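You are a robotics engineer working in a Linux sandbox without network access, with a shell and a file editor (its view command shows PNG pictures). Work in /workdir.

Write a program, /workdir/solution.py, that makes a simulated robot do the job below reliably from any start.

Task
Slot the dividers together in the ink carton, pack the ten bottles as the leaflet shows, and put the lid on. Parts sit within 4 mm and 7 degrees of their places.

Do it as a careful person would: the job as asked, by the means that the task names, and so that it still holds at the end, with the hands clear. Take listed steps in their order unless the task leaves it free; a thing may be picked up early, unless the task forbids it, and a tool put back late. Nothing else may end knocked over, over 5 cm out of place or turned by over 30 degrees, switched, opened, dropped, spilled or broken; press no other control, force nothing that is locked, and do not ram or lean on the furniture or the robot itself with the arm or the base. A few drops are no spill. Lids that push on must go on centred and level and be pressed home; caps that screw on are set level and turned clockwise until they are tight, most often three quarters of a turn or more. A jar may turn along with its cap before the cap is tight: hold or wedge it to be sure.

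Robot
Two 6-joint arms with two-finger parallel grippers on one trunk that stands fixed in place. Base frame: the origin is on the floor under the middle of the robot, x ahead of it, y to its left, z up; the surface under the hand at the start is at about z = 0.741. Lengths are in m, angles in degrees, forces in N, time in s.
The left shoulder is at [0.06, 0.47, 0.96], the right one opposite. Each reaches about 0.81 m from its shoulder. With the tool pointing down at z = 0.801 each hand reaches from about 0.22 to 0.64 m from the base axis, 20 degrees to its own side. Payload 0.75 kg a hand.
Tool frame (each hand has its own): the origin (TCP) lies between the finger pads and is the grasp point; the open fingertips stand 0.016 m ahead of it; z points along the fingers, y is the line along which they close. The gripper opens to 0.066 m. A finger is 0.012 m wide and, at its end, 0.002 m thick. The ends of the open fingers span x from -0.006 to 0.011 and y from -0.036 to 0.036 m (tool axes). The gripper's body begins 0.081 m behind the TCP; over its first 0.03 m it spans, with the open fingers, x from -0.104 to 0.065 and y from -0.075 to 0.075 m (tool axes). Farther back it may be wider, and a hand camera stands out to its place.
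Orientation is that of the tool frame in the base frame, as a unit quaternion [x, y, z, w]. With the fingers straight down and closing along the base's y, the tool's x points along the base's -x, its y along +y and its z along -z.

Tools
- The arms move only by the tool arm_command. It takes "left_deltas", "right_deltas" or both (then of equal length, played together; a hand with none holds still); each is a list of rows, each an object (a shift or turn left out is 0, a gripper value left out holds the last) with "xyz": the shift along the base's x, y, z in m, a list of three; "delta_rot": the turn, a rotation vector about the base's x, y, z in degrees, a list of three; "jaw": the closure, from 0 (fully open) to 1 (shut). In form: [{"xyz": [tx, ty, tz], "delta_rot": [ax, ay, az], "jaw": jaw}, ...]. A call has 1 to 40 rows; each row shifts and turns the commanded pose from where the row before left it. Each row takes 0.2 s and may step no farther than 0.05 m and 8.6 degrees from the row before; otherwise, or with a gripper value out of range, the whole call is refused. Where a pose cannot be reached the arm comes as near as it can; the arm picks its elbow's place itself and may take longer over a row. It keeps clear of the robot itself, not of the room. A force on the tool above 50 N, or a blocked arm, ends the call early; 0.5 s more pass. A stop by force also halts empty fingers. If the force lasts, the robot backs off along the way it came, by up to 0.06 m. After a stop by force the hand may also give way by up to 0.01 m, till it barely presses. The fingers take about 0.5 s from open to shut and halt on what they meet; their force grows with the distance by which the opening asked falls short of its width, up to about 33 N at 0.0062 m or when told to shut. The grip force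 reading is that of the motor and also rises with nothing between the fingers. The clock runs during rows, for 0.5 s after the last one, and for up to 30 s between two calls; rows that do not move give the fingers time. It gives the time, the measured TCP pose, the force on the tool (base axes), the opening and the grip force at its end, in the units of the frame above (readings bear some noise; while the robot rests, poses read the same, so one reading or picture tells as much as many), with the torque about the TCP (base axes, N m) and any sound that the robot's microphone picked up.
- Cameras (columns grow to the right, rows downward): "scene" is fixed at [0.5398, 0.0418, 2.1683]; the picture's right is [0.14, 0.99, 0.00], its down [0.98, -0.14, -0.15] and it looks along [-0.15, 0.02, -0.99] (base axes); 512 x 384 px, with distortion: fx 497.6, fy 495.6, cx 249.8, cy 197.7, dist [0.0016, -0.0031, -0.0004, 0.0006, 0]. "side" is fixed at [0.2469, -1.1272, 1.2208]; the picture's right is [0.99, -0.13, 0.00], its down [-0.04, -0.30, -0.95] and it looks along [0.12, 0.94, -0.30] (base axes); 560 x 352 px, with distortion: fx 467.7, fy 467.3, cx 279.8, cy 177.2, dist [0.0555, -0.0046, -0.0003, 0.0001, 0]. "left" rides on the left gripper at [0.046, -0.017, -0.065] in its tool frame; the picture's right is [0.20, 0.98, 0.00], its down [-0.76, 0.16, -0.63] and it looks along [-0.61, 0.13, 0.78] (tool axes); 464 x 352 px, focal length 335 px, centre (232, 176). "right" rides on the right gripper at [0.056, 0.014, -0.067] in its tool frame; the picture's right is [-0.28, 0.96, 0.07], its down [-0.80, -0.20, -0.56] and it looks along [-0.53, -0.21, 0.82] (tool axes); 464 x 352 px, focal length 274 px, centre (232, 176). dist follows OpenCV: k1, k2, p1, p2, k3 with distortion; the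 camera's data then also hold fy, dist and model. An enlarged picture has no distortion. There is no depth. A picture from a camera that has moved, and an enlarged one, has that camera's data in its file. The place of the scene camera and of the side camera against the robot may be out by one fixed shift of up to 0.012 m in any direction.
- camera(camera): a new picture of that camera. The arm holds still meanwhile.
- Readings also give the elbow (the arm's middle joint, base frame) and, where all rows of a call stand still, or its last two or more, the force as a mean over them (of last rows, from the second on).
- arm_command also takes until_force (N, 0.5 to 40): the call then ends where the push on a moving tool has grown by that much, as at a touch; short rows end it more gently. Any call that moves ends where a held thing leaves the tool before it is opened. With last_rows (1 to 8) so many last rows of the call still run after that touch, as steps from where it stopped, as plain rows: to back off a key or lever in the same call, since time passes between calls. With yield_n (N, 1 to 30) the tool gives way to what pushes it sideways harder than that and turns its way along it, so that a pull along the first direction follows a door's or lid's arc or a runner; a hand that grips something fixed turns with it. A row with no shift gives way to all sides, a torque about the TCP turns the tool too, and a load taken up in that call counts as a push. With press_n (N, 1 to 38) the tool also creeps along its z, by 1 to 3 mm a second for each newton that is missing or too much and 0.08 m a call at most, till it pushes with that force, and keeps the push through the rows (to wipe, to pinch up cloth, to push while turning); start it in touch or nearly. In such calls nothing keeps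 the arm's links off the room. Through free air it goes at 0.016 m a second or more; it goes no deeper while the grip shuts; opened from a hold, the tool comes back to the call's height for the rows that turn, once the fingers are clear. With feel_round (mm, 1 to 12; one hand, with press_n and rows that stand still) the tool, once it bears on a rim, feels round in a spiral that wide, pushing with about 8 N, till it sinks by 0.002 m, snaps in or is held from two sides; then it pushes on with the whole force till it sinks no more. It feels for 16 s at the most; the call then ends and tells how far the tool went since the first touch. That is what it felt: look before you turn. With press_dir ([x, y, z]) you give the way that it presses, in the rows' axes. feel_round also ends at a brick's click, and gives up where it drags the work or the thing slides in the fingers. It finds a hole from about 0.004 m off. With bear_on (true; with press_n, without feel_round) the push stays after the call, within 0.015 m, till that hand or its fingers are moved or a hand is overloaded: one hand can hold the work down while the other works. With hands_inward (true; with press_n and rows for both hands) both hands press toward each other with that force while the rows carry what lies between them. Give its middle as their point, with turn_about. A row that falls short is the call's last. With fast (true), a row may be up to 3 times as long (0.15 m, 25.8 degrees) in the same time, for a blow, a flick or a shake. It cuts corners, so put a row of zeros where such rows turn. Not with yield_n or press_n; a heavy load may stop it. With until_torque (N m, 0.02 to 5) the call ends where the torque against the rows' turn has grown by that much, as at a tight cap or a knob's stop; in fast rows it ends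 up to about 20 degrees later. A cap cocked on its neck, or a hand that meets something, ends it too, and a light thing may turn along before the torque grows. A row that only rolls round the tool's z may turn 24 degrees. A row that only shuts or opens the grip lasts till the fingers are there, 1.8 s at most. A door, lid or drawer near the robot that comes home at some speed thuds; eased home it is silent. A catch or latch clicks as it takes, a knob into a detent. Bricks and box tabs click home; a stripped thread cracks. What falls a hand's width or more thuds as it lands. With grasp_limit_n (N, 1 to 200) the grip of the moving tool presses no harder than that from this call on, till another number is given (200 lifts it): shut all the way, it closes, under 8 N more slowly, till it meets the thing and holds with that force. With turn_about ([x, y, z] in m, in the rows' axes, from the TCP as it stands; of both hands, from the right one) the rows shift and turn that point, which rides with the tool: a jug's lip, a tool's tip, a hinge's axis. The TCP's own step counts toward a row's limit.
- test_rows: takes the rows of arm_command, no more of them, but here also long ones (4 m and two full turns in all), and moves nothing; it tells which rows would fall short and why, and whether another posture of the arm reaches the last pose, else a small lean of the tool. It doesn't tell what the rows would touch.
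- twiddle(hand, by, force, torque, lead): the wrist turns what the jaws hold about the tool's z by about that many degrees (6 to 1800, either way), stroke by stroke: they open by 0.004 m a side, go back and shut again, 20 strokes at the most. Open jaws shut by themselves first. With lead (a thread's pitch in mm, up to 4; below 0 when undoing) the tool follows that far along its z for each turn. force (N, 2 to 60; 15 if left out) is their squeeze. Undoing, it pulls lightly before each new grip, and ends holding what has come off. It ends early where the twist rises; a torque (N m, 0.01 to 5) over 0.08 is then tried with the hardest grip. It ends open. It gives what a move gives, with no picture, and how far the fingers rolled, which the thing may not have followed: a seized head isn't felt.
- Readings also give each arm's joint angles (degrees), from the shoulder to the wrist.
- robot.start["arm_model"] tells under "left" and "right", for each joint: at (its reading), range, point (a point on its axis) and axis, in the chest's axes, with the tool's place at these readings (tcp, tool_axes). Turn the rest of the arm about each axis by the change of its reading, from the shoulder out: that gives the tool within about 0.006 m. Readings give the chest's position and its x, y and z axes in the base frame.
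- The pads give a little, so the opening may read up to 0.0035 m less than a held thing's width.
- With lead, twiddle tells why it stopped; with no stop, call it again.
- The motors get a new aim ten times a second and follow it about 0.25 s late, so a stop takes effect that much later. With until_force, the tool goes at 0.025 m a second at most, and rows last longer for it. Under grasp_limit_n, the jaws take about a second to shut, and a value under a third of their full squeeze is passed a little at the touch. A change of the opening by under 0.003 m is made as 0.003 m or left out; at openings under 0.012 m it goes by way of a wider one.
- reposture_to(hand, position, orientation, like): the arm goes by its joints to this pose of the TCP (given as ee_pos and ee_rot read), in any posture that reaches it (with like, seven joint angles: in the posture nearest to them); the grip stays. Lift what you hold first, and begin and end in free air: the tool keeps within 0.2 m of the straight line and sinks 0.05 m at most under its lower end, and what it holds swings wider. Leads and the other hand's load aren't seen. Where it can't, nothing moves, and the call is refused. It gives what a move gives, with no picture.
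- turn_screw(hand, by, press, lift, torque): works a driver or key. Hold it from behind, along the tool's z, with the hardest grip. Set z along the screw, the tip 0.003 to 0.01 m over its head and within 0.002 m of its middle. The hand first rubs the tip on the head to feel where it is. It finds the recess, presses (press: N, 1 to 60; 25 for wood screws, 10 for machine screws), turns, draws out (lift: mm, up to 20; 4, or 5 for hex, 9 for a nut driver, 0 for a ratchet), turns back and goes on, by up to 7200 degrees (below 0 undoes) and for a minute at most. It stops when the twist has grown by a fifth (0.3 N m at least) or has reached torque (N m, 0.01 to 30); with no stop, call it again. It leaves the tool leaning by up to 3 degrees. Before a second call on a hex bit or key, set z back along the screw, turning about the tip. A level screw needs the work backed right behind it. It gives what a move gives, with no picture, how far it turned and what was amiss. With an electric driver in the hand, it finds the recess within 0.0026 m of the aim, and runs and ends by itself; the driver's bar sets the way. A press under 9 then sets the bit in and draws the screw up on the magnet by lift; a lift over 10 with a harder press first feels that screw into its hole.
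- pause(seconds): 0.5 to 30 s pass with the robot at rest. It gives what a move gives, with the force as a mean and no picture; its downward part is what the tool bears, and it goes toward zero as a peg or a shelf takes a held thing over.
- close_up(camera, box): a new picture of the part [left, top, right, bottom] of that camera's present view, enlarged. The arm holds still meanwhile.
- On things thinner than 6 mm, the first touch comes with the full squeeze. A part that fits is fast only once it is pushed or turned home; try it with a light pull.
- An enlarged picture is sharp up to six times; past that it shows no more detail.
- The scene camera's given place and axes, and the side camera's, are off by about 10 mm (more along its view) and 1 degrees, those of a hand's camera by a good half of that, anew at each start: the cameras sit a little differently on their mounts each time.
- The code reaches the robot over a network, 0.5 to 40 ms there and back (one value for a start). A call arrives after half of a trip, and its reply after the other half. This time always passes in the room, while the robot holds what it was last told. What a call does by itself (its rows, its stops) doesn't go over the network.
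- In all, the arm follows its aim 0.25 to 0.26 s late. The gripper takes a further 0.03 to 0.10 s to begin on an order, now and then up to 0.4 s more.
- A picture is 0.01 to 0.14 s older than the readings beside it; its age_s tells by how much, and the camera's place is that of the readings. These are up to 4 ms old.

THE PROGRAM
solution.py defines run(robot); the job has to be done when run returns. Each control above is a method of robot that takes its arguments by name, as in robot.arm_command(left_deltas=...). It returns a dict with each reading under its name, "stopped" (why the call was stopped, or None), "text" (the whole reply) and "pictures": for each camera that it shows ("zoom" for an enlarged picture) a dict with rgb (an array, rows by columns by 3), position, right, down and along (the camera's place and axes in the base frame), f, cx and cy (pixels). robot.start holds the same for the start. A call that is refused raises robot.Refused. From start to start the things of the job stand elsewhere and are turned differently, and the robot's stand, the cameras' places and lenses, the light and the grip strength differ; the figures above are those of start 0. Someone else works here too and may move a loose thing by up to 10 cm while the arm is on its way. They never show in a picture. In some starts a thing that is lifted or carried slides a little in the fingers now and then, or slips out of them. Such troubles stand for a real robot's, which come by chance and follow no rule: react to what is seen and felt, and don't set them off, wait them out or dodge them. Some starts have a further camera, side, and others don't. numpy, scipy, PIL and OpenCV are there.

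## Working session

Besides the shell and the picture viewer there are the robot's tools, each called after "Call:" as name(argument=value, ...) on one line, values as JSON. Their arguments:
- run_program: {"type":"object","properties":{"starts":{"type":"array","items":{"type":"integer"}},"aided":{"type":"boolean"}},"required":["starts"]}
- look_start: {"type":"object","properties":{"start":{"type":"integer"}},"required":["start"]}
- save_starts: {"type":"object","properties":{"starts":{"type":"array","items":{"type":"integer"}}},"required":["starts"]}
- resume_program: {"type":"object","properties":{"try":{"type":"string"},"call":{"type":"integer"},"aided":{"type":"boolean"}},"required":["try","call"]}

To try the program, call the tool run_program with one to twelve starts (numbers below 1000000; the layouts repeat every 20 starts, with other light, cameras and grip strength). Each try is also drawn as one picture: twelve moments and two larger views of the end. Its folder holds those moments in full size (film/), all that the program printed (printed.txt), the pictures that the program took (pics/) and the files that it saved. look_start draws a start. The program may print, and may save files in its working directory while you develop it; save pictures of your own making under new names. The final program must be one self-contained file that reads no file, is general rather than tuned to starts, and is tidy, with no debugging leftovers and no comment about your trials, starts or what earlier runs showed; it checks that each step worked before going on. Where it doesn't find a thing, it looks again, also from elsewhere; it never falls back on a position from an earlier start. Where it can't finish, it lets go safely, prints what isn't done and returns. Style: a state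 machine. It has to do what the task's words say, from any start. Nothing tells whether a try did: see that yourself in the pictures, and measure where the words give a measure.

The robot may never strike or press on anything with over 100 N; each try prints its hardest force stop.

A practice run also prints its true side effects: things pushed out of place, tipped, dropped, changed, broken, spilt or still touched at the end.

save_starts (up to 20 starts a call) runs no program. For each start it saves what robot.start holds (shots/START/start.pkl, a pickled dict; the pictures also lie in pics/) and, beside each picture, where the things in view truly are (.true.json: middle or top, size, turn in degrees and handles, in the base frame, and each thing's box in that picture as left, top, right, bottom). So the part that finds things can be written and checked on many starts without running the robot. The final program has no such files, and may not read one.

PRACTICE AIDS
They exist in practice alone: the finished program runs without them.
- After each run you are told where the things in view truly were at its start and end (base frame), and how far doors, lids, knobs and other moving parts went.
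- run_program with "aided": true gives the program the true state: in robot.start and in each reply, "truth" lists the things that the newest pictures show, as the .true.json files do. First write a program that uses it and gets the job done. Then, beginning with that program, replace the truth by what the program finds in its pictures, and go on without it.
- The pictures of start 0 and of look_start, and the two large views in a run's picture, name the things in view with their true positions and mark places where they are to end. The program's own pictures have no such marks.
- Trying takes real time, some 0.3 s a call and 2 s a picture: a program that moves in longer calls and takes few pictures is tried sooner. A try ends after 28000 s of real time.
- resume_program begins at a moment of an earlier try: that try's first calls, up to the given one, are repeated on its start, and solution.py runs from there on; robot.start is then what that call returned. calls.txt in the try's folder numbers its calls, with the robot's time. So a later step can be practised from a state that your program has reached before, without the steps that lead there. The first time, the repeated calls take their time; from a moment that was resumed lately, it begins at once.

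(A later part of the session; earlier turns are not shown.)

```bash
cd /workdir && ls && cat dev/launch.sh && cat dev/hooks.py && wc -l src/* && cat src/10_base* src/20_shapes*
```

```text
dev
frozen
mont.py
pics
runs
shots
solution.py
src
src_023
src_030
src_032
src_035
start0
v
#!/bin/bash
cd /workdir && python3 dev/build.py && mkdir -p frozen && rm -f frozen/*.py && cp dev/main.py dev/harness.py dev/dbg.py frozen/ && { [ -f dev/hooks.py ] && cp dev/hooks.py frozen/; true; }
sed -i "s#/workdir/dev#/workdir/frozen#g" frozen/*.py
echo "import sys; sys.path.insert(0,'/workdir/frozen'); from harness import run" > solution.py
python3 dev/harness.py runs/031_start418 45 2>&1 | tail -5; grep -E "^[0-9]+ t" /tmp/rp/log.txt | tail -1 | cut -c1-80
import main
def hook(job,P): main.OFF_CENTRE=1.4e-3
   260 src/10_base.py
   259 src/20_shapes.py
   233 src/30_vision.py
   374 src/40_world.py
   344 src/50_arm.py
   230 src/60_plan.py
   569 src/70_job.py
  2269 total
"""Packs the ink carton: slots the dividers together, puts in the ten bottles, fits the lid.

The parts fit to about a millimetre, while the arms and cameras are off by far more. So every
picture is matched against the outlines of the parts, and the matches feed one Kalman filter that
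holds the parts' poses together with the errors of the cameras and the joints. A state machine
(class Job) works from that estimate and checks each step by sight and by feel.

Lengths are in metres and angles in radians; the shapes of the parts are written in millimetres.
A pose is a 4 x 4 matrix.
"""
import itertools
from collections import namedtuple

import cv2
import numpy as np
from numpy.linalg import inv, norm
from scipy.spatial.transform import Rotation

MM = 1e-3
DEG = np.pi / 180
IDENTITY = np.eye(4)


# ------------------------------------------------------------------------------------ geometry

def shift(x=0.0, y=0.0, z=0.0):
    """A pure shift; arrays give a stack of poses."""
    offset = np.stack(np.broadcast_arrays(x, y, z), axis=-1)
    pose = np.tile(np.eye(4), offset.shape[:-1] + (1, 1))
    pose[..., :3, 3] = offset
    return pose


def turn(axis, angle):
    """A pure turn about "x", "y" or "z"; an array gives a stack of poses."""
    i, j = {"x": (1, 2), "y": (2, 0), "z": (0, 1)}[axis]
    pose = shift(np.zeros(np.shape(angle)))
    pose[..., i, i] = pose[..., j, j] = np.cos(angle)
    pose[..., j, i] = np.sin(angle)
    pose[..., i, j] = -np.sin(angle)
    return pose


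def stretch(scale):
    return np.eye(4) * np.where(np.arange(4) < 3, np.asarray(scale)[..., None, None], 1)


def to_pose(step):
    """The pose of a step: a shift and a rotation vector."""
    step = np.asarray(step, float)
    pose = shift(step[..., 0], step[..., 1], step[..., 2])
    pose[..., :3, :3] = Rotation.from_rotvec(step[..., 3:6]).as_matrix()
    return pose


def to_step(pose):
    return np.r_[pose[:3, 3], Rotation.from_matrix(pose[:3, :3]).as_rotvec()]


def step_between(start, end):
    """The shift and rotation vector, in the base's axes, that lead from one pose to another."""
    return np.r_[end[:3, 3] - start[:3, 3], to_step(end @ inv(start))[3:]]


def carry(pose, points):
    """Points (n, 3) of a frame, as seen from outside it."""
    return points @ np.swapaxes(pose[..., :3, :3], -1, -2) + pose[..., None, :3, 3]


def raised(pose, height):
    return shift(z=height) @ pose


def yaw_of(pose):
    return np.arctan2(pose[..., 1, 0], pose[..., 0, 0])


def on_ground(pose):
    """The level pose at height zero with the same place and yaw."""
    return shift(*pose[:2, 3]) @ turn("z", yaw_of(pose))


def tilt_of(pose):
    return np.arccos(np.clip(pose[..., 2, 2], -1, 1))


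def unit(vectors):
    return vectors / np.maximum(norm(vectors, axis=-1, keepdims=True), 1e-12)


def ramp(value, zero, one):
    return np.clip((value - zero) / (one - zero), 0, 1)


def grid(*axes):
    """All combinations of the given values, as one flat array for each axis."""
    return [values.ravel() for values in np.meshgrid(*axes, indexing="ij")]


def piecemeal(function, rows, size):
    """Applies a function to so many rows at a time, which saves memory."""
    return np.concatenate([function(part) for part in np.array_split(rows, 1 + len(rows) // size)])


def spread(x, y, z, roll, pitch, yaw):
    """Six sizes that go with a step, given in millimetres and degrees."""
    return np.array([x * MM, y * MM, z * MM, roll * DEG, pitch * DEG, yaw * DEG])


# ---------------------------------------------------------------------------------- kinematics

ELBOW_OFFSET, UPPER_ARM, FOREARM, HAND_LENGTH = 0.05955, 0.3, 0.3, 0.1998
SHOULDERS = {"left": shift(0.06, 0.47, 0.96), "right": shift(0.06, -0.47, 0.96)}
POINTING_DOWN = turn("y", np.pi)


def joint_frames(q):
    """The frames of the six joints and of the tool, seen from the shoulder."""
    frames = [turn("z", q[..., 0])]
    for link in (turn("y", q[..., 1]),
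                 shift(ELBOW_OFFSET, 0, UPPER_ARM) @ turn("y", q[..., 2] - np.pi / 2),
                 shift(FOREARM) @ turn("x", q[..., 3]),
                 turn("y", q[..., 4]),
                 turn("x", q[..., 5]),
                 shift(HAND_LENGTH) @ turn("y", np.pi / 2)):
        frames.append(frames[-1] @ link)
    return frames


def joint_twists(frames):
    """For each joint a column: the velocity that it gives the origin, and its axis."""
    axes = np.array([frame[:3, k] for frame, k in zip(frames, (2, 1, 1, 0, 1, 0))])
    points = np.array([frame[:3, 3] for frame in frames[:6]])
    return np.hstack([np.cross(points, axes), axes]).T


def joints_for(tool):
    """Joint angles for tool poses seen from the shoulder; NaN where out of reach."""
    x, y, z = np.moveaxis(tool[..., :3, 3] - HAND_LENGTH * tool[..., :3, 2], -1, 0)
    upper, crank = np.hypot(ELBOW_OFFSET, UPPER_ARM), np.arctan2(ELBOW_OFFSET, UPPER_ARM)
    span = np.sqrt(x * x + y * y + z * z)
    with np.errstate(invalid="ignore"):
        rise = np.arccos((upper ** 2 + span ** 2 - FOREARM ** 2) / (2 * upper * span))
        bend = np.arccos((upper ** 2 + FOREARM ** 2 - span ** 2) / (2 * upper * FOREARM))
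    waist = np.arctan2(y, x)
    shoulder = np.pi / 2 - np.arctan2(z, np.hypot(x, y)) - rise - crank
    elbow = np.pi - bend + crank
    wrist = turn("y", np.pi / 2 - shoulder - elbow) @ turn("z", -waist) @ tool @ turn("y", -np.pi / 2)
    return np.stack([waist, shoulder, elbow,
                     np.arctan2(wrist[..., 1, 0], -wrist[..., 2, 0]),
                     np.arccos(np.clip(wrist[..., 0, 0], -1, 1)),
                     np.arctan2(wrist[..., 0, 1], wrist[..., 0, 2])], axis=-1)


# ------------------------------------------------------------------------------- the estimate

class Belief:
    """A joint Gaussian estimate of everything that is only roughly known."""

    def __init__(self):
        self.mean = np.zeros(0)
        self.cov = np.zeros((0, 0))

    def add(self, sigma):
        """Adds unknowns with mean zero and returns their place in the state."""
        span = slice(len(self.mean), len(self.mean) + len(sigma))
        self.mean = np.pad(self.mean, (0, len(sigma)))
        self.cov = np.pad(self.cov, (0, len(sigma)))
        self.reset(span, sigma)
        return span

    def reset(self, span, sigma):
        self.mean[span] = self.cov[span, :] = self.cov[:, span] = 0
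        self.cov[span, span] = np.diag(np.square(sigma))

    def absorb(self, model, info, pull):
        """Iterated Kalman update with the likelihood exp(pull . m - m . info . m / 2).

        model() gives m and its Jacobian at the present mean.
        """
        start = self.mean.copy()
        for _ in range(3):
            value, jacobian = model()
            cross = self.cov @ jacobian.T
            gain = cross @ inv(np.eye(len(value)) + info @ jacobian @ cross)
            self.mean = start + gain @ (pull + info @ (jacobian @ (self.mean - start) - value))
        cov = self.cov - gain @ info @ cross.T
        self.cov = (cov + cov.T) / 2


class Frame:
    """A pose in the estimate: a nominal pose on a parent frame, followed by an unknown step."""

    def __init__(self, belief, parent, nominal, sigma):
        self.belief, self.parent, self.nominal = belief, parent, nominal
        self.span = belief.add(sigma)

    def put(self, parent, nominal, sigma):
        """Forgets what was known and starts afresh on this parent."""
        self.parent, self.nominal = parent, nominal
        self.belief.reset(self.span, sigma)

    def loosen(self, sigma):
        """Allows for a further unknown step."""
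        self.belief.cov[self.span, self.span] += np.diag(np.square(sigma))

    @property
    def local(self):
        return self.nominal @ to_pose(self.belief.mean[self.span])

    @property
    def pose(self):
        return self.parent.pose @ self.local if self.parent else self.local

    def linearise(self):
        """The pose, and its twist in the base frame for each unknown of the estimate."""
        base, twists = (self.parent.linearise() if self.parent
                        else (np.eye(4), np.zeros((6, len(self.belief.mean)))))
        pose, axes = base @ self.local, (base @ self.nominal)[:3, :3]
        twists[:, self.span] = np.block([[axes, np.cross(pose[:3, 3], axes.T).T],
                                         [np.zeros((3, 3)), axes]])
        return pose, twists


class ToolFrame:
    """A hand's true pose: the joint readings, each with an unknown offset, from the shoulder."""

    OFFSETS = np.array([0.8, 0.5, 0.5, 3.0, 3.0, 2.0]) * DEG

    def __init__(self, belief, shoulder):
        self.belief, self.shoulder = belief, shoulder
        self.span = belief.add(self.OFFSETS)
        self.reading = np.zeros(6)

    def frames_at(self, reading):
        shoulder = self.shoulder.pose
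        return [shoulder @ frame for frame in joint_frames(reading + self.belief.mean[self.span])]

    def reading_for(self, pose):
        return joints_for(inv(self.shoulder.pose) @ pose) - self.belief.mean[self.span]

    @property
    def pose(self):
        return self.frames_at(self.reading)[-1]

    def linearise(self):
        twists, frames = self.shoulder.linearise()[1], self.frames_at(self.reading)
        twists[:, self.span] = joint_twists(frames)
        return frames[-1], twists


def own_steps(pose, twists):
    """Twists in the base frame, written as steps of a frame at that pose."""
    back = pose[:3, :3].T
    return np.vstack([back @ (twists[:3] + np.cross(twists[3:].T, pose[:3, 3]).T), back @ twists[3:]])


def root_of(cov):
    values, vectors = np.linalg.eigh(cov)
    return vectors * np.sqrt(np.maximum(values, 0))


# -------------------------------------------------------------------------------------- shapes
# Each has its origin in the middle of its foot and its length along x.

CARTON_SIZE, WALL, FLOOR = (220.0, 90.3, 62.65), 2.85, 3.8
LID_SIZE, HANDLE_LENGTH, HANDLE_HEIGHT, HANDLE_RADIUS = (229.0, 99.15, 43.7), 78.0, 67.65, 3.85
RACK_SIZE, RACK_FLOOR, RACK_SLOTS = (68.3, 172.7, 21.0), 7.7, 35.3 * np.arange(-2, 3)
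LONG_LENGTH, SHORT_LENGTH, CARD_THICKNESS, CARD_HEIGHT, CHAMFER = 212.7, 82.9, 2.85, 56.9, 2.95
BODY_RADIUS, BODY_HEIGHT, CAP_RADIUS, CAP_FOOT, BOTTLE_HEIGHT = 18.6, 53.9, 11.15, 65.0, 84.25
LABEL_HEIGHTS = (19.7, 47.0)
CELL_PITCH = 43.35
SLOTS = CELL_PITCH * np.array([-1.5, 1.5, -0.5, 0.5])
LEAFLET_WIDTH, LEAFLET_HEIGHT, LEAFLET_LEAN = 441.0, 319.0, 29 * DEG

INKS = ("red", "blue", "black")
EAST, NORTH, UP = np.eye(3)


class Shape:
    """What a thing looks like and what room it takes.

    edges: points on its outlines, for exact matching. Each row holds the point, the way the edge
        runs, the normals of the two faces that meet there, whether the first of them is a top face
        that catches the light and, for the outline of a round bar, the bar's radius.
    boxes, drums: solids, for what it hides and what may hit it.
    probes: pairs of points that should both have (or not both have) a colour, for finding it.
    least_match: a match of its edges that is worse than this may be chance.
    """

    def __init__(self, least_match=0.56):
        self.least_match = least_match
        self.edges, self.boxes, self.drums, self.probes = np.zeros((0, 14)), [], [], []

    @property
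    def extent(self):
        """No solid part is farther than this from the origin."""
        return max([norm(np.maximum(-low, high)) for low, high in self.boxes]
                   + [norm(drum[1:]) for drum in self.drums])

    @property
    def height(self):
        return max([high[2] for _, high in self.boxes] + [drum[1] for drum in self.drums])

    def add_edge(self, points, tangent, face, other_face, lit=False, radius=0.0):
        rows = np.zeros((len(points), 14))
        rows[:, 0:3], rows[:, 3:6], rows[:, 6:9], rows[:, 9:12] = points * MM, tangent, face, other_face
        rows[:, 12], rows[:, 13] = lit, radius * MM
        self.edges = np.vstack([self.edges, rows])

    def add_line(self, start, end, face, other_face, pitch=2.0, **kind):
        way = np.subtract(end, start)
        count = max(1, round(norm(way) / pitch))
        self.add_edge(start + np.outer((np.arange(count) + 0.5) / count, way), unit(way),
                      face, other_face, **kind)

    def add_bar(self, start, end, radius, pitch=1.0):
        for side in (-1, 1):
            self.add_line(start, end, UP, -UP, pitch, radius=side * radius)

    def add_box(self, low, high):
        self.boxes.append((np.multiply(low, MM), np.multiply(high, MM)))

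    def add_probes(self, colour, weight, points, twins=None):
        pairs = np.stack([points, points if twins is None else twins]) * MM
        self.probes.append((colour, weight, pairs))


def radials(count):
    angles = np.arange(count) * 2 * np.pi / count
    return np.column_stack([np.cos(angles), np.sin(angles), np.zeros(count)])


def border(length, width, pitch):
    """Points round a level rectangle."""
    corners = np.array([[1, 1, 0], [-1, 1, 0], [-1, -1, 0], [1, -1, 0], [1, 1, 0]]) * [length, width, 0] / 2
    return np.vstack([np.linspace(a, b, max(1, round(norm(b - a) / pitch)), endpoint=False)
                      for a, b in itertools.pairwise(corners)])


def block_shape(size, least_match, wall=None):
    """A brown block, or with a wall thickness an open box."""
    shape, half, top = Shape(least_match), np.array([size[0], size[1], 0]) / 2, size[2] * UP
    for out in (EAST, NORTH, -EAST, -NORTH):
        along = np.cross(UP, out)
        a, b = (out - along) * half, (out + along) * half
        shape.add_line(a + top, b + top, UP, out, lit=True)
        shape.add_line(a, b, out, out, pitch=5)
        shape.add_line(b, b + top, out, along)
        if wall:
            shape.add_line(a + top + wall * (along - out), b + top - wall * (along + out), UP, -out, lit=True)
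            shape.add_box(*np.sort([a, b + top - wall * out], axis=0))
    shape.add_box(-half, half + (FLOOR * UP if wall else top))
    for weight, margin in ((0.7, -8), (0.3, -40), (-1, 10)):
        points = border(size[0] + margin, size[1] + margin, 18)
        shape.add_probes("brown", weight, points, points + top)
    return shape


def lid_shape():
    shape, end, height = block_shape(LID_SIZE, 0.55), HANDLE_LENGTH / 2, HANDLE_HEIGHT
    shape.add_bar((8 - end, 0, height), (end - 8, 0, height), HANDLE_RADIUS)
    shape.add_box((-end - HANDLE_RADIUS, -HANDLE_RADIUS, LID_SIZE[2]),
                  (end + HANDLE_RADIUS, HANDLE_RADIUS, height + HANDLE_RADIUS))
    bar = np.linspace((8 - end, 0, height), (end - 8, 0, height), 7)
    shape.add_probes("brown", -0.3, bar)
    return shape


def carton_shape():
    shape = block_shape(CARTON_SIZE, 0.5, WALL)
    shape.add_probes("white", -2, np.linspace((0, -35, CARTON_SIZE[2]), (0, 35, CARTON_SIZE[2]), 15))
    return shape


def divider_shape(length, slots):
    """A card with cut corners; slots are those that open upward."""
    shape, end, top, cut = Shape(0.5 if len(slots) else 0.56), length / 2, CARD_HEIGHT, CHAMFER
    outline = [(cut - end, 0), (-end, cut), (-end, top - cut), (cut - end, top)]
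    for x in sorted(slots):
        outline += [(x - 5, top), (x - 2, top - 5), (x - 2, top / 2),
                    (x + 2, top / 2), (x + 2, top - 5), (x + 5, top)]
    outline += [(end - cut, top), (end, top - cut), (end, cut), (end - cut, 0), (cut - end, 0)]
    corners = np.insert(np.array(outline, float), 1, 0, axis=1)
    normals = unit(np.cross(np.diff(corners, axis=0), NORTH))
    half = NORTH * CARD_THICKNESS / 2
    for k, (a, b) in enumerate(itertools.pairwise(corners)):
        for side in (-1, 1):
            shape.add_line(a + side * half, b + side * half, normals[k], side * NORTH,
                           pitch=1.5, lit=normals[k][2] > 0.6)
        tells_length = abs(a[0]) == end - cut and a[2] == top
        shape.add_line(a - half / 2, a + half / 2, normals[k], normals[k - 1], pitch=0.16 if tells_length else 0.7)
    shape.add_box(-end * EAST - half, end * EAST + half + top * UP)
    return shape


def full_rack_shape():
    """The rack with the upper edge of a card over each slot."""
    shape = block_shape(RACK_SIZE, 0.45)
    for slot, side in itertools.product(RACK_SLOTS, (-1, 1)):
        middle = (slot + side * CARD_THICKNESS / 2) * NORTH + (RACK_FLOOR + CARD_HEIGHT) * UP
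        shape.add_line(middle - 30 * EAST, middle + 30 * EAST, UP, side * NORTH, lit=True)
    return shape


def bottle_shape(ink):
    shape, out = Shape(), radials(64)
    around = np.cross(UP, out)
    shape.add_edge(CAP_RADIUS * out + BOTTLE_HEIGHT * UP, around, UP, out)
    shape.add_edge(BODY_RADIUS * out + BODY_HEIGHT * UP, around, -out, -out)
    for height in LABEL_HEIGHTS:
        shape.add_edge(BODY_RADIUS * out + height * UP, around, out - 0.1 * UP, out - 0.1 * UP)
    shape.add_bar((CAP_FOOT + 2) * UP, (BOTTLE_HEIGHT - 1) * UP, CAP_RADIUS, pitch=1.5)
    shape.add_bar(6 * UP, (BODY_HEIGHT - 1) * UP, BODY_RADIUS, pitch=2.0)
    shape.drums = MM * np.array([[0, BODY_HEIGHT, BODY_RADIUS], [0, BODY_HEIGHT + 5, BODY_RADIUS - 4],
                                 [CAP_FOOT, BOTTLE_HEIGHT, CAP_RADIUS]])
    out = radials(10)
    shape.add_probes(ink, 0.5, (CAP_RADIUS - 3) * out + BOTTLE_HEIGHT * UP)
    shape.add_probes(ink, 0.5, (BODY_RADIUS - 3) * out + BODY_HEIGHT * UP)
    shape.add_probes("table", -0.3, (BODY_RADIUS - 4) * out + 8 * UP)
    ring = (BODY_RADIUS + 4) * out
    shape.add_probes(ink, -1, ring + LABEL_HEIGHTS[1] * UP, (CAP_RADIUS + 5) * out + BOTTLE_HEIGHT * UP)
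    return shape


def fallen_bottle_shape(ink):
    """Only the probes, for a bottle that lies along x with the middle of its label over the origin."""
    def upper_side(lengths, radius):
        along, angle = grid(lengths - np.mean(LABEL_HEIGHTS), np.array([-35, 0, 35]) * DEG)
        return np.column_stack([along, radius * np.sin(angle), BODY_RADIUS + radius * np.cos(angle)])

    shape, label = Shape(), upper_side((24, 30, 37, 43), BODY_RADIUS)
    shape.add_probes(ink, 0.4, upper_side((5, 14, 51), BODY_RADIUS))
    shape.add_probes(ink, 0.3, upper_side((60, 70, 80), CAP_RADIUS))
    shape.add_probes("white", 0.3, label)
    shape.add_probes(ink, -0.5, label)
    shape.add_probes("table", -0.5, label)
    return shape


def on_leaflet(left, right, bottom, top, count=3):
    """Points of a patch of the sheet, which is measured from the middle of its lower edge."""
    across, up = grid(np.linspace(left, right, count), np.linspace(bottom, top, count))
    return np.column_stack([up * np.sin(LEAFLET_LEAN), -across, up * np.cos(LEAFLET_LEAN) + 2])


def leaflet_shape():
    shape, half = Shape(), LEAFLET_WIDTH / 2
    for low, high in itertools.pairwise(np.linspace(0, LEAFLET_HEIGHT, 13)):
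        shape.add_box((low * np.sin(LEAFLET_LEAN), -half, 0), (220, half, high * np.cos(LEAFLET_LEAN)))
    blank = [(115, 210, 108, 185), (0, 210, 294, 312), (-212, -168, 8, 92), (-45, 16, 8, 80),
             (195, 214, 8, 90), (85, 125, 47, 49)]
    drawn = [(29, 182, 17, 38), (29, 182, 58, 79), (-135, -75, 35, 55), (-190, -130, 218, 232),
             (35, 70, 135, 148)]
    beside = [(-half - 7, -half - 7, 10, 300), (half + 7, half + 7, 10, 300), (-200, 200, -10, -10)]
    for colour, weight, patches in (("white", 0.5, blank), ("brown", 0.5, drawn), ("white", -0.5, drawn),
                                    ("brown", -0.5, blank), ("white", -0.2, beside)):
        shape.add_probes(colour, weight, np.vstack([on_leaflet(*patch) for patch in patches]))
    return shape


def fingers_shape():
    """The edges of the fully open fingers that their own camera sees, in the tool frame."""
    shape = Shape(0.75)
    for side in (-1, 1):
        for line in (((-2.1, 33.33, 17.05), (8.0, 33.33, 17.05)), ((-2.1, 33.33, 17.05), (-11.69, 35.92, -10.58)),
                     ((8.0, 35.11, 17.05), (13.56, 47.16, -10.58))):
            shape.add_line(*np.multiply(line, (1, side, 1)), UP, -UP, pitch=0.7)
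    return shape


OPEN_FINGERS = fingers_shape()
CARTON, LID, LEAFLET = carton_shape(), lid_shape(), leaflet_shape()
RACK, FULL_RACK = block_shape(RACK_SIZE, 0.45), full_rack_shape()
LONG_DIVIDER, SHORT_DIVIDER = divider_shape(LONG_LENGTH, SLOTS), divider_shape(SHORT_LENGTH, ())
BOTTLES = {ink: bottle_shape(ink) for ink in INKS}
FALLEN_BOTTLES = {ink: fallen_bottle_shape(ink) for ink in INKS}


def distance_to(shape, points):
    """How far points of the shape's own frame are from its solids; below zero inside."""
    excesses = [np.maximum(low - points, points - high) for low, high in shape.boxes]
    for low, high, radius in shape.drums:
        excesses.append(np.stack([norm(points[..., :2], axis=-1) - radius,
                                  np.maximum(low - points[..., 2], points[..., 2] - high)], axis=-1))
    return np.min([norm(np.maximum(excess, 0), axis=-1) + np.minimum(excess.max(axis=-1), 0)
                   for excess in excesses], axis=0)


def skin_of(shape):
    """Points round the top and the foot of a shape's solids."""
    rims = [border(*(high - low)[:2], 0.008) + np.r_[(low + high)[:2] / 2, z]
            for low, high in shape.boxes for z in (low[2], high[2])]
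    return np.vstack(rims + [drum[2] * radials(12) + z * UP for drum in shape.drums for z in drum[:2]])


def hidden_by(boxes, drums, eye, points, margin):
    """Which points the solids, grown by the margin, hide from the eye."""
    rays, hidden = points - eye + 1e-12, np.zeros(len(points), bool)
    for low, high in boxes:
        near, far = np.sort([(low - margin - eye) / rays, (high + margin - eye) / rays], axis=0)
        hidden |= np.maximum(near.max(axis=1), 0) < np.minimum(far.min(axis=1), 1)
    for low, high, radius in drums:
        near, far = np.sort(np.outer([low - margin - eye[2], high + margin - eye[2]], 1 / rays[:, 2]), axis=0)
        square = np.sum(rays[:, :2] ** 2, axis=1)
        nearest = -rays[:, :2] @ eye[:2] / square
        half = np.sqrt(np.maximum(nearest ** 2 - (eye[:2] @ eye[:2] - (radius + margin) ** 2) / square, 0))
        hidden |= np.maximum(near, nearest - half).clip(min=0) < np.minimum(far, nearest + half).clip(max=1)
    return hidden


def finger_points(gap):
    """Points along the edges of the two fingers, in the tool frame: (2, n, 3)."""
    levels = np.array([17, 13, 9, 4, 0, -6, -13, -20, -29, -38, -46, -52, -58, -66, -81])
    back, front, inner, outer = (np.interp(levels, [-81, -58, -46, -29, 17], values) for values in (
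        [-17, -21, -25, -18.5, -2.5], [17, 20, 22, 17.5, 8], [5, 5, 5, 4, 0], [25, 25, 25, 22, 2]))
    finger = np.vstack([np.column_stack([x, y, levels]) for x in (back, front) for y in (inner, outer)])
    finger = finger * MM + gap / 2 * NORTH
    return np.stack([finger, finger * [1, -1, 1]])
```

```bash
cd /workdir && cat src/40_world*
```

```text
# ----------------------------------------------------------------------------------- the world

KNOWN = spread(0.01, 0.01, 0.01, 0.01, 0.01, 0.01)
SPOTTED = spread(5, 5, 0.1, 0.02, 0.02, 2.5)
ANYWHERE = spread(200, 200, 0.1, 0.02, 0.02, 30)
IN_RACK = spread(10, 0.5, 0.3, 0.5, 0.2, 0.4)
NUDGED = spread(1.5, 1.5, 0, 0, 0, 0.8)
SHOVED = spread(7, 7, 0, 0, 0, 4)
JOGGED = spread(0.6, 0.5, 0.1, 1, 0.1, 0.7)
JOGGED_UPRIGHT = spread(0.6, 0.7, 0.1, 0.02, 0.05, 0.7)


class Thing:
    """A thing of the job. Its frame rides with the table, the rack, the carton or a hand.

    The anchor is where that frame lies in the thing: at its foot, under its side or in the grip.
    """

    def __init__(self, world, name, shape, frame=None):
        self.world, self.name, self.shape = world, name, shape
        self.frame = frame or Frame(world.belief, world.table, IDENTITY, KNOWN)
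        self.own_scale = 1.0 if shape in (LEAFLET, OPEN_FINGERS) else None
        self.anchor, self.found, self.seat = IDENTITY, False, None

    def put(self, parent, local, sigma, anchor=IDENTITY):
        self.frame.put(parent, local @ anchor, sigma)
        self.anchor = anchor

    @property
    def local(self):
        return self.frame.local @ inv(self.anchor)

    @property
    def pose(self):
        return self.frame.pose @ inv(self.anchor)

    @property
    def is_lying(self):
        return tilt_of(self.pose) > 60 * DEG

    @property
    def scale(self):
        return self.own_scale or self.world.scale

    def offset_from(self, place):
        """How far to the side of a place on its parent frame the thing is."""
        return norm((self.local - place)[:2, 3])


class World:
    """Finds the things in pictures and keeps their estimate up to date."""

    def __init__(self):
        self.belief = Belief()
        self.size_span = self.belief.add([0.03])
        self.table = Frame(self.belief, None, shift(z=0.741), spread(0, 0, 8, 0, 0, 0))
        self.table_edge = self.last_loss = None
        self.leaflet, self.carton = Thing(self, "leaflet", LEAFLET), Thing(self, "carton", CARTON)
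        self.lid, self.rack = Thing(self, "lid", LID), Thing(self, "rack", RACK)
        self.long_divider = Thing(self, "long divider", LONG_DIVIDER)
        self.short_dividers = [Thing(self, "short divider", SHORT_DIVIDER) for _ in SLOTS]
        self.dividers = [self.long_divider] + self.short_dividers
        self.bottles = [Thing(self, "bottle", None) for _ in range(10)]
        self.things = [self.carton, self.lid, self.rack] + self.dividers + self.bottles + [self.leaflet]

    @property
    def scale(self):
        return 0.985 + self.belief.mean[self.size_span][0]

    def sized(self, x=0.0, y=0.0, z=0.0):
        """A shift that is given in the shapes' millimetres."""
        return shift(*(np.multiply(value, MM * self.scale) for value in (x, y, z)))

    @property
    def bottle_side(self):
        """The anchor of a bottle that lies on the table."""
        return self.sized(BODY_RADIUS, 0, np.mean(LABEL_HEIGHTS)) @ turn("y", -np.pi / 2)

    def solids(self, *apart_from):
        return [(thing.shape, thing.pose @ stretch(thing.scale))
                for thing in self.things if thing.found and thing not in apart_from]

    def distance(self, points, solids, far=0.1):
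        """How far points are from the nearest of the solids, up to a limit."""
        nearest = np.full(points.shape[:-1], far)
        for shape, pose in solids:
            near = np.hypot(points[..., 0] - pose[0, 3], points[..., 1] - pose[1, 3]) < shape.extent + far
            if near.any():
                nearest[near] = np.minimum(nearest[near], distance_to(shape, carry(inv(pose), points[near])))
        return nearest

    def riders(self, frame):
        return [thing for thing in self.things if thing.found and thing.frame.parent is frame]

    def bottles_of(self, ink):
        return [bottle for bottle in self.bottles if bottle.found and bottle.shape is BOTTLES[ink]]

    def holder(self, frame):
        """The carton or the rack, if this is its frame."""
        return next((holder for holder in (self.carton, self.rack) if frame is holder.frame), None)

    # Following things that have been found.

    def relation(self, picture, thing):
        """The Jacobian of a thing's own step against the camera, and of its scale."""
        jacobian = np.zeros((7, len(self.belief.mean)))
        jacobian[:6] = own_steps(thing.pose, thing.frame.linearise()[1] - picture.frame.linearise()[1])
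        jacobian[6, self.size_span] = thing.own_scale is None
        return jacobian

    def match(self, picture, thing, restarts=0):
        """The best Match of a thing. While it is a mediocre one, the fit is restarted from elsewhere."""
        jacobian = self.relation(picture, thing)
        cov, others = jacobian @ self.belief.cov @ jacobian.T, self.solids(thing)
        best = match_outline(picture, thing.shape, thing.pose, thing.scale, cov, others)
        for step in 0.7 * RANDOM.standard_normal((restarts, 7)) @ root_of(cov).T:
            if best and best.quality < thing.shape.least_match + 0.2:
                match = match_outline(picture, thing.shape, thing.pose @ to_pose(step), thing.scale, cov, others)
                if match and match.quality > best.quality + 0.04:
                    best = match
        return best

    def absorb(self, picture, thing, match):
        seen = inv(picture.frame.pose) @ match.pose

        def model():
            miss = to_step(inv(picture.frame.pose @ seen) @ thing.pose)
            return np.r_[miss, thing.scale - match.scale], self.relation(picture, thing)

        self.belief.absorb(model, match.info, match.pull)

    def measure(self, picture, thing, *doubts, restarts=2):
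        """The quality of a thing's match where it is thought to be: 0 if it is not there, None if out of sight.

        The doubts, smallest first, are how far it may have moved since it was last seen. A larger
        one is taken only where it explains the picture clearly better.
        """
        cov, best, bar = self.belief.cov, None, thing.shape.least_match
        for doubt in doubts or [KNOWN]:
            self.belief.cov = cov.copy()
            thing.frame.loosen(doubt)
            match = self.match(picture, thing, restarts)
            if match and match.quality >= bar:
                best, bar = (match, self.belief.cov), match.quality + 0.08
            bar = max(bar, SURE_MATCH)
            if match is None or bar > 0.88:
                break
        self.belief.cov = best[1] if best else cov
        if best:
            self.absorb(picture, thing, best[0])
        return best[0].quality if best else None if match is None else 0

    def measure_with_contents(self, picture, holder):
        """Measures a thing on the table and what stands in it; gives the outcome for each."""
        seen = {holder: self.measure(picture, holder, NUDGED, SHOVED)}
        for thing in self.riders(holder.frame):
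            is_upright = holder is self.carton and thing in self.bottles + [self.long_divider]
            doubt = JOGGED_UPRIGHT if is_upright else JOGGED
            seen[thing] = self.measure(picture, thing, *([doubt] if seen[holder] == 0 else [doubt, 4 * doubt]))
        return seen

    def measure_afresh(self, picture, thing, parent, places, margin, sigma, anchor=IDENTITY):
        """Puts a thing near that one of the places on a parent frame which the picture bears out best.

        A later place must do better by the margin. If none fits, the thing is left at the first.
        Gives what measure gives.
        """
        best, bar = None, thing.shape.least_match
        for place in places:
            thing.put(parent, place, sigma, anchor)
            match = self.match(picture, thing)
            if match and match.quality >= bar:
                best, bar = (match, place), match.quality + margin
            if bar > 0.95:
                break
        thing.put(parent, best[1] if best else places[0], sigma, anchor)
        if best:
            self.absorb(picture, thing, best[0])
        return best[0].quality if best else None if match is None else 0

    def slide_along(self, picture, divider):
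        """Finds how far along its slot a divider stands; its long edges would fit anywhere."""
        places = divider.local @ shift(np.array([0, -7, 7, -14, 14, -21, 21]) * MM)
        return self.measure_afresh(picture, divider, self.rack.frame, places, 0.02, np.minimum(IN_RACK, 5 * JOGGED))

    def learn_camera(self, picture):
        """Corrects a hand's camera by the things near it, provided that they agree on where it is."""
        def distance(thing):
            return norm((thing.pose - picture.frame.pose)[:3, 3]) - thing.shape.extent

        picture.classify(self.table.pose[2, 3])
        near = sorted((thing for thing in self.things if thing.found and len(thing.shape.edges)
                       and distance(thing) < 0.4), key=distance)
        belief = self.belief
        outcomes = [(SURE_MATCH, belief.mean, belief.cov)]
        for attempt in range(8):
            belief.mean, belief.cov = outcomes[0][1].copy(), outcomes[0][2].copy()
            self.align(picture)
            qualities = [self.measure(picture, thing) for thing in near]
            agreement = np.mean([SURE_MATCH] + [quality for quality in qualities if quality is not None])
            outcomes.append((agreement, belief.mean, belief.cov))
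            if agreement > 0.74 - 0.02 * attempt:
                break
            RANDOM.shuffle(near)
        agreement, belief.mean, belief.cov = max(outcomes, key=lambda outcome: outcome[0])
        return agreement > SURE_MATCH

    def align(self, picture):
        """Brings a camera that may be several degrees off into line, by the things' colours."""
        camera, twists = picture.frame.linearise()
        jacobian = own_steps(camera, twists)
        root, solids = root_of(jacobian @ self.belief.cov @ jacobian.T), self.solids()

        def score(guesses, _):
            undo = camera @ inv(to_pose(guesses @ root.T)) @ inv(camera)
            return sum(picture.resemblance(shape, undo @ pose) * (1 if len(shape.drums) else 3)
                       for shape, pose in solids) - 0.02 * np.sum(guesses ** 2, axis=1)

        best = camera @ to_pose(root @ anneal(score, 6, 2500, 200, 12))

        def model():
            pose, twists = picture.frame.linearise()
            return to_step(inv(best) @ pose), own_steps(pose, twists)

        moves = [own_steps(shift(x, y, 0.3), np.eye(6))[:2] for x, y, _ in 0.08 * radials(3)]
        self.belief.absorb(model, sum(move.T @ move for move in moves) / (6 * MM) ** 2, np.zeros(6))

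    # Finding things.

    def is_plausible(self, guess):
        return guess.resemblance >= GOOD_RESEMBLANCE and self.inside_table(guess.pose[:2, 3]) > -0.08

    def is_taken(self, pose, *apart_from):
        """Whether something that has been found already stands at this place."""
        return any(distance_to(shape, (inv(other) @ raised(pose, 2 * MM))[:3, 3]) < 8 * MM
                   for shape, other in self.solids(*apart_from))

    def try_out(self, picture, thing, pose, parent, sigma, anchor=IDENTITY):
        """The Match of a thing whose anchor is supposed to be near this pose, if its edges bear that out."""
        thing.put(parent, inv(parent.pose) @ pose @ inv(anchor), sigma, anchor)
        match = self.match(picture, thing)
        return match if match and match.quality >= (HALF_HIDDEN_MATCH if thing is self.rack else SURE_MATCH) else None

    def lose(self, thing):
        """Forgets a thing, so that it is looked for anew. What is packed stays with the carton."""
        thing.found, thing.seat, self.last_loss = False, None, thing.pose[:2, 3]
        thing.put(self.table, on_ground(thing.pose), KNOWN)
        if thing is self.rack:
            for divider in self.riders(thing.frame):
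                self.lose(divider)

    def stand(self, picture, thing, match, anchor=IDENTITY):
        """Enters a thing that has been found on the table."""
        thing.put(self.table, on_ground(match.pose @ anchor) @ inv(anchor), ANYWHERE, anchor)
        self.absorb(picture, thing, match)
        thing.found = True

    def search(self, picture):
        """Looks through a picture for all things that have not been found."""
        picture.classify(self.table.pose[2, 3])
        if self.table_edge is None:
            self.trace_table(picture)
        if not self.leaflet.found:
            self.search_leaflet(picture)
        for thing in (self.lid, self.carton, self.rack):
            if not thing.found:
                self.search_block(picture, thing)
        self.search_bottles(picture)
        missing = [divider for divider in self.dividers if not divider.found]
        if self.rack.found and missing:
            for divider in missing:
                self.search_rack(picture, divider)
            if len(missing) > 1 and not self.riders(self.rack.frame):
                self.lose(self.rack)

    def search_leaflet(self, picture):
        guesses = [guess for scale in (0.88, 0.96, 1.04) for guess in
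                   likely_poses(picture, LEAFLET, self.table.pose, scale, np.arange(-35, 36, 7) * DEG, 2, 0.05)]
        best = max(guesses, key=lambda guess: guess.resemblance, default=None)
        if best and best.resemblance > 0.55:
            self.leaflet.own_scale, info = float(best.scale), np.diag([1e5, 1e5, 0, 0, 0, 1e4, 0])
            self.stand(picture, self.leaflet, Match(best.pose, best.scale, info, np.zeros(7), best.resemblance, 0))

    def search_block(self, picture, thing):
        yaws, riders, tried = yaw_of(thing.pose) + np.arange(-85, 90, 10) * DEG, self.riders(thing.frame), []
        for guess in likely_poses(picture, thing.shape, self.table.pose, self.scale, yaws, 12):
            if self.is_plausible(guess) and not self.is_taken(guess.pose, *riders):
                for thing.shape in (FULL_RACK, RACK) if thing is self.rack else (thing.shape,):
                    match = self.try_out(picture, thing, guess.pose, self.table, SPOTTED)
                    if match:
                        tried.append((guess.resemblance + 2 * match.quality, match))
        if tried:
            self.stand(picture, thing, max(tried, key=lambda entry: entry[0])[1])
        else:
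            thing.put(self.table, shift(-1) @ turn("z", yaws.mean()), KNOWN)

    def bottle_guesses(self, picture, ink):
        """Guesses at where a bottle stands or lies, each with the bottle's anchor."""
        table, yaws = self.table.pose, np.arange(0, 360, 15) * DEG
        for guess in likely_poses(picture, BOTTLES[ink], table, self.scale, yaws[:1], 14):
            yield guess, IDENTITY
        for guess in likely_poses(picture, FALLEN_BOTTLES[ink], table, self.scale, yaws, 40):
            for pose in guess.pose @ HALF_TURNS:
                yield guess._replace(pose=pose), self.bottle_side

    def search_bottles(self, picture):
        def missing(ink):
            return next((bottle for bottle in self.bottles
                         if not bottle.found and bottle.name in ("bottle", f"{ink} bottle")), None)

        tried, sigma = [], SPOTTED * [1, 1, 1, 1, 1, 3]
        for ink in filter(missing, INKS):
            missing(ink).shape = BOTTLES[ink]
            for guess, anchor in self.bottle_guesses(picture, ink):
                if self.is_plausible(guess) and not self.is_taken(guess.pose):
                    match = self.try_out(picture, missing(ink), guess.pose, self.table, sigma, anchor)
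                    if match:
                        tried.append((guess.resemblance + 2 * match.quality, ink, anchor, picture.frame.pose, match))
        for _, ink, anchor, camera, match in sorted(tried, key=lambda entry: -entry[0]):
            bottle, match = missing(ink), match._replace(pose=picture.frame.pose @ inv(camera) @ match.pose)
            if bottle and not self.is_taken(match.pose @ anchor):
                bottle.name, bottle.shape = f"{ink} bottle", BOTTLES[ink]
                self.stand(picture, bottle, match, anchor)

    def search_rack(self, picture, divider):
        slots = [slot for slot in self.rack.pose @ self.sized(0, RACK_SLOTS, RACK_FLOOR)
                 if all(abs((inv(slot) @ other.pose)[1, 3]) > 0.01 for other in self.riders(self.rack.frame))]
        tried = [(self.try_out(picture, divider, pose, self.rack.frame, IN_RACK), pose)
                 for slot in slots for pose in slot @ turn("x", np.array([0, -5, 5]) * DEG)]
        tried = [entry for entry in tried if entry[0]]
        if tried:
            match, pose = max(tried, key=lambda entry: entry[0].quality - tilt_of(entry[1]))
            divider.put(self.rack.frame, inv(self.rack.pose) @ pose, IN_RACK)
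            self.absorb(picture, divider, match)
            self.slide_along(picture, divider)
            divider.found = True

    def trace_table(self, picture):
        """Notes how far the table's top reaches."""
        x, y = np.meshgrid(np.arange(0.1, 0.8, 0.004), np.arange(-0.7, 0.7, 0.004))
        spots = carry(inv(picture.frame.pose) @ self.table.pose, np.stack([x, y, 0 * x], axis=-1))
        bare = np.uint8(picture.rating("table", spots) > 0.6)
        labels = cv2.connectedComponents(cv2.morphologyEx(bare, cv2.MORPH_OPEN, np.ones((7, 7))))[1]
        largest = labels == 1 + np.bincount(labels.ravel(), minlength=2)[1:].argmax()
        if largest.any():
            self.table_edge = cv2.convexHull(np.column_stack([x[largest], y[largest]]).astype(np.float32))[:, 0]

    def inside_table(self, points):
        """How far inside the table's edge the points lie."""
        inward = unit(np.roll(self.table_edge, -1, axis=0) - self.table_edge)[:, ::-1] * [-1, 1]
        return np.min(points[..., :2] @ inward.T - np.sum(inward * self.table_edge, axis=1), axis=-1)

    def read_leaflet(self, picture):
        """The inks of the leaflet's three bottle steps in their order, or None if not legible."""
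        def sample(*patch):
            points = carry(inv(picture.frame.pose) @ self.leaflet.pose,
                           on_leaflet(*patch, 20) * MM * self.leaflet.scale)
            pixels = picture.project(points)
            return tone_of(picture.lookup(picture.rgb, pixels)), picture.lookup(picture.clear, pixels) > 0

        paper, clear = sample(-210, 210, 10, 280)
        if not self.leaflet.found or clear.sum() < 40:
            return None
        paper, shown = np.percentile(paper[clear], 70, axis=0), []
        for patch in ((122, 157, 232, 264), (-172, -148, 136, 170), (-51, -12, 129, 166)):
            tone, clear = sample(*patch)
            red, green, blue = (tone - paper).T
            inks = (red - green > 0.5, blue - red > 0.4, (green < -0.9) & (np.abs(red - blue) < 0.25))
            shown.append(np.mean(np.array(inks) & clear, axis=1))
        ranked = sorted((-np.array(shown)[range(3), order].sum(), order)
                        for order in itertools.permutations(range(3)))
        return [INKS[k] for k in ranked[0][1]] if ranked[1][0] - ranked[0][0] > 0.15 else None
```

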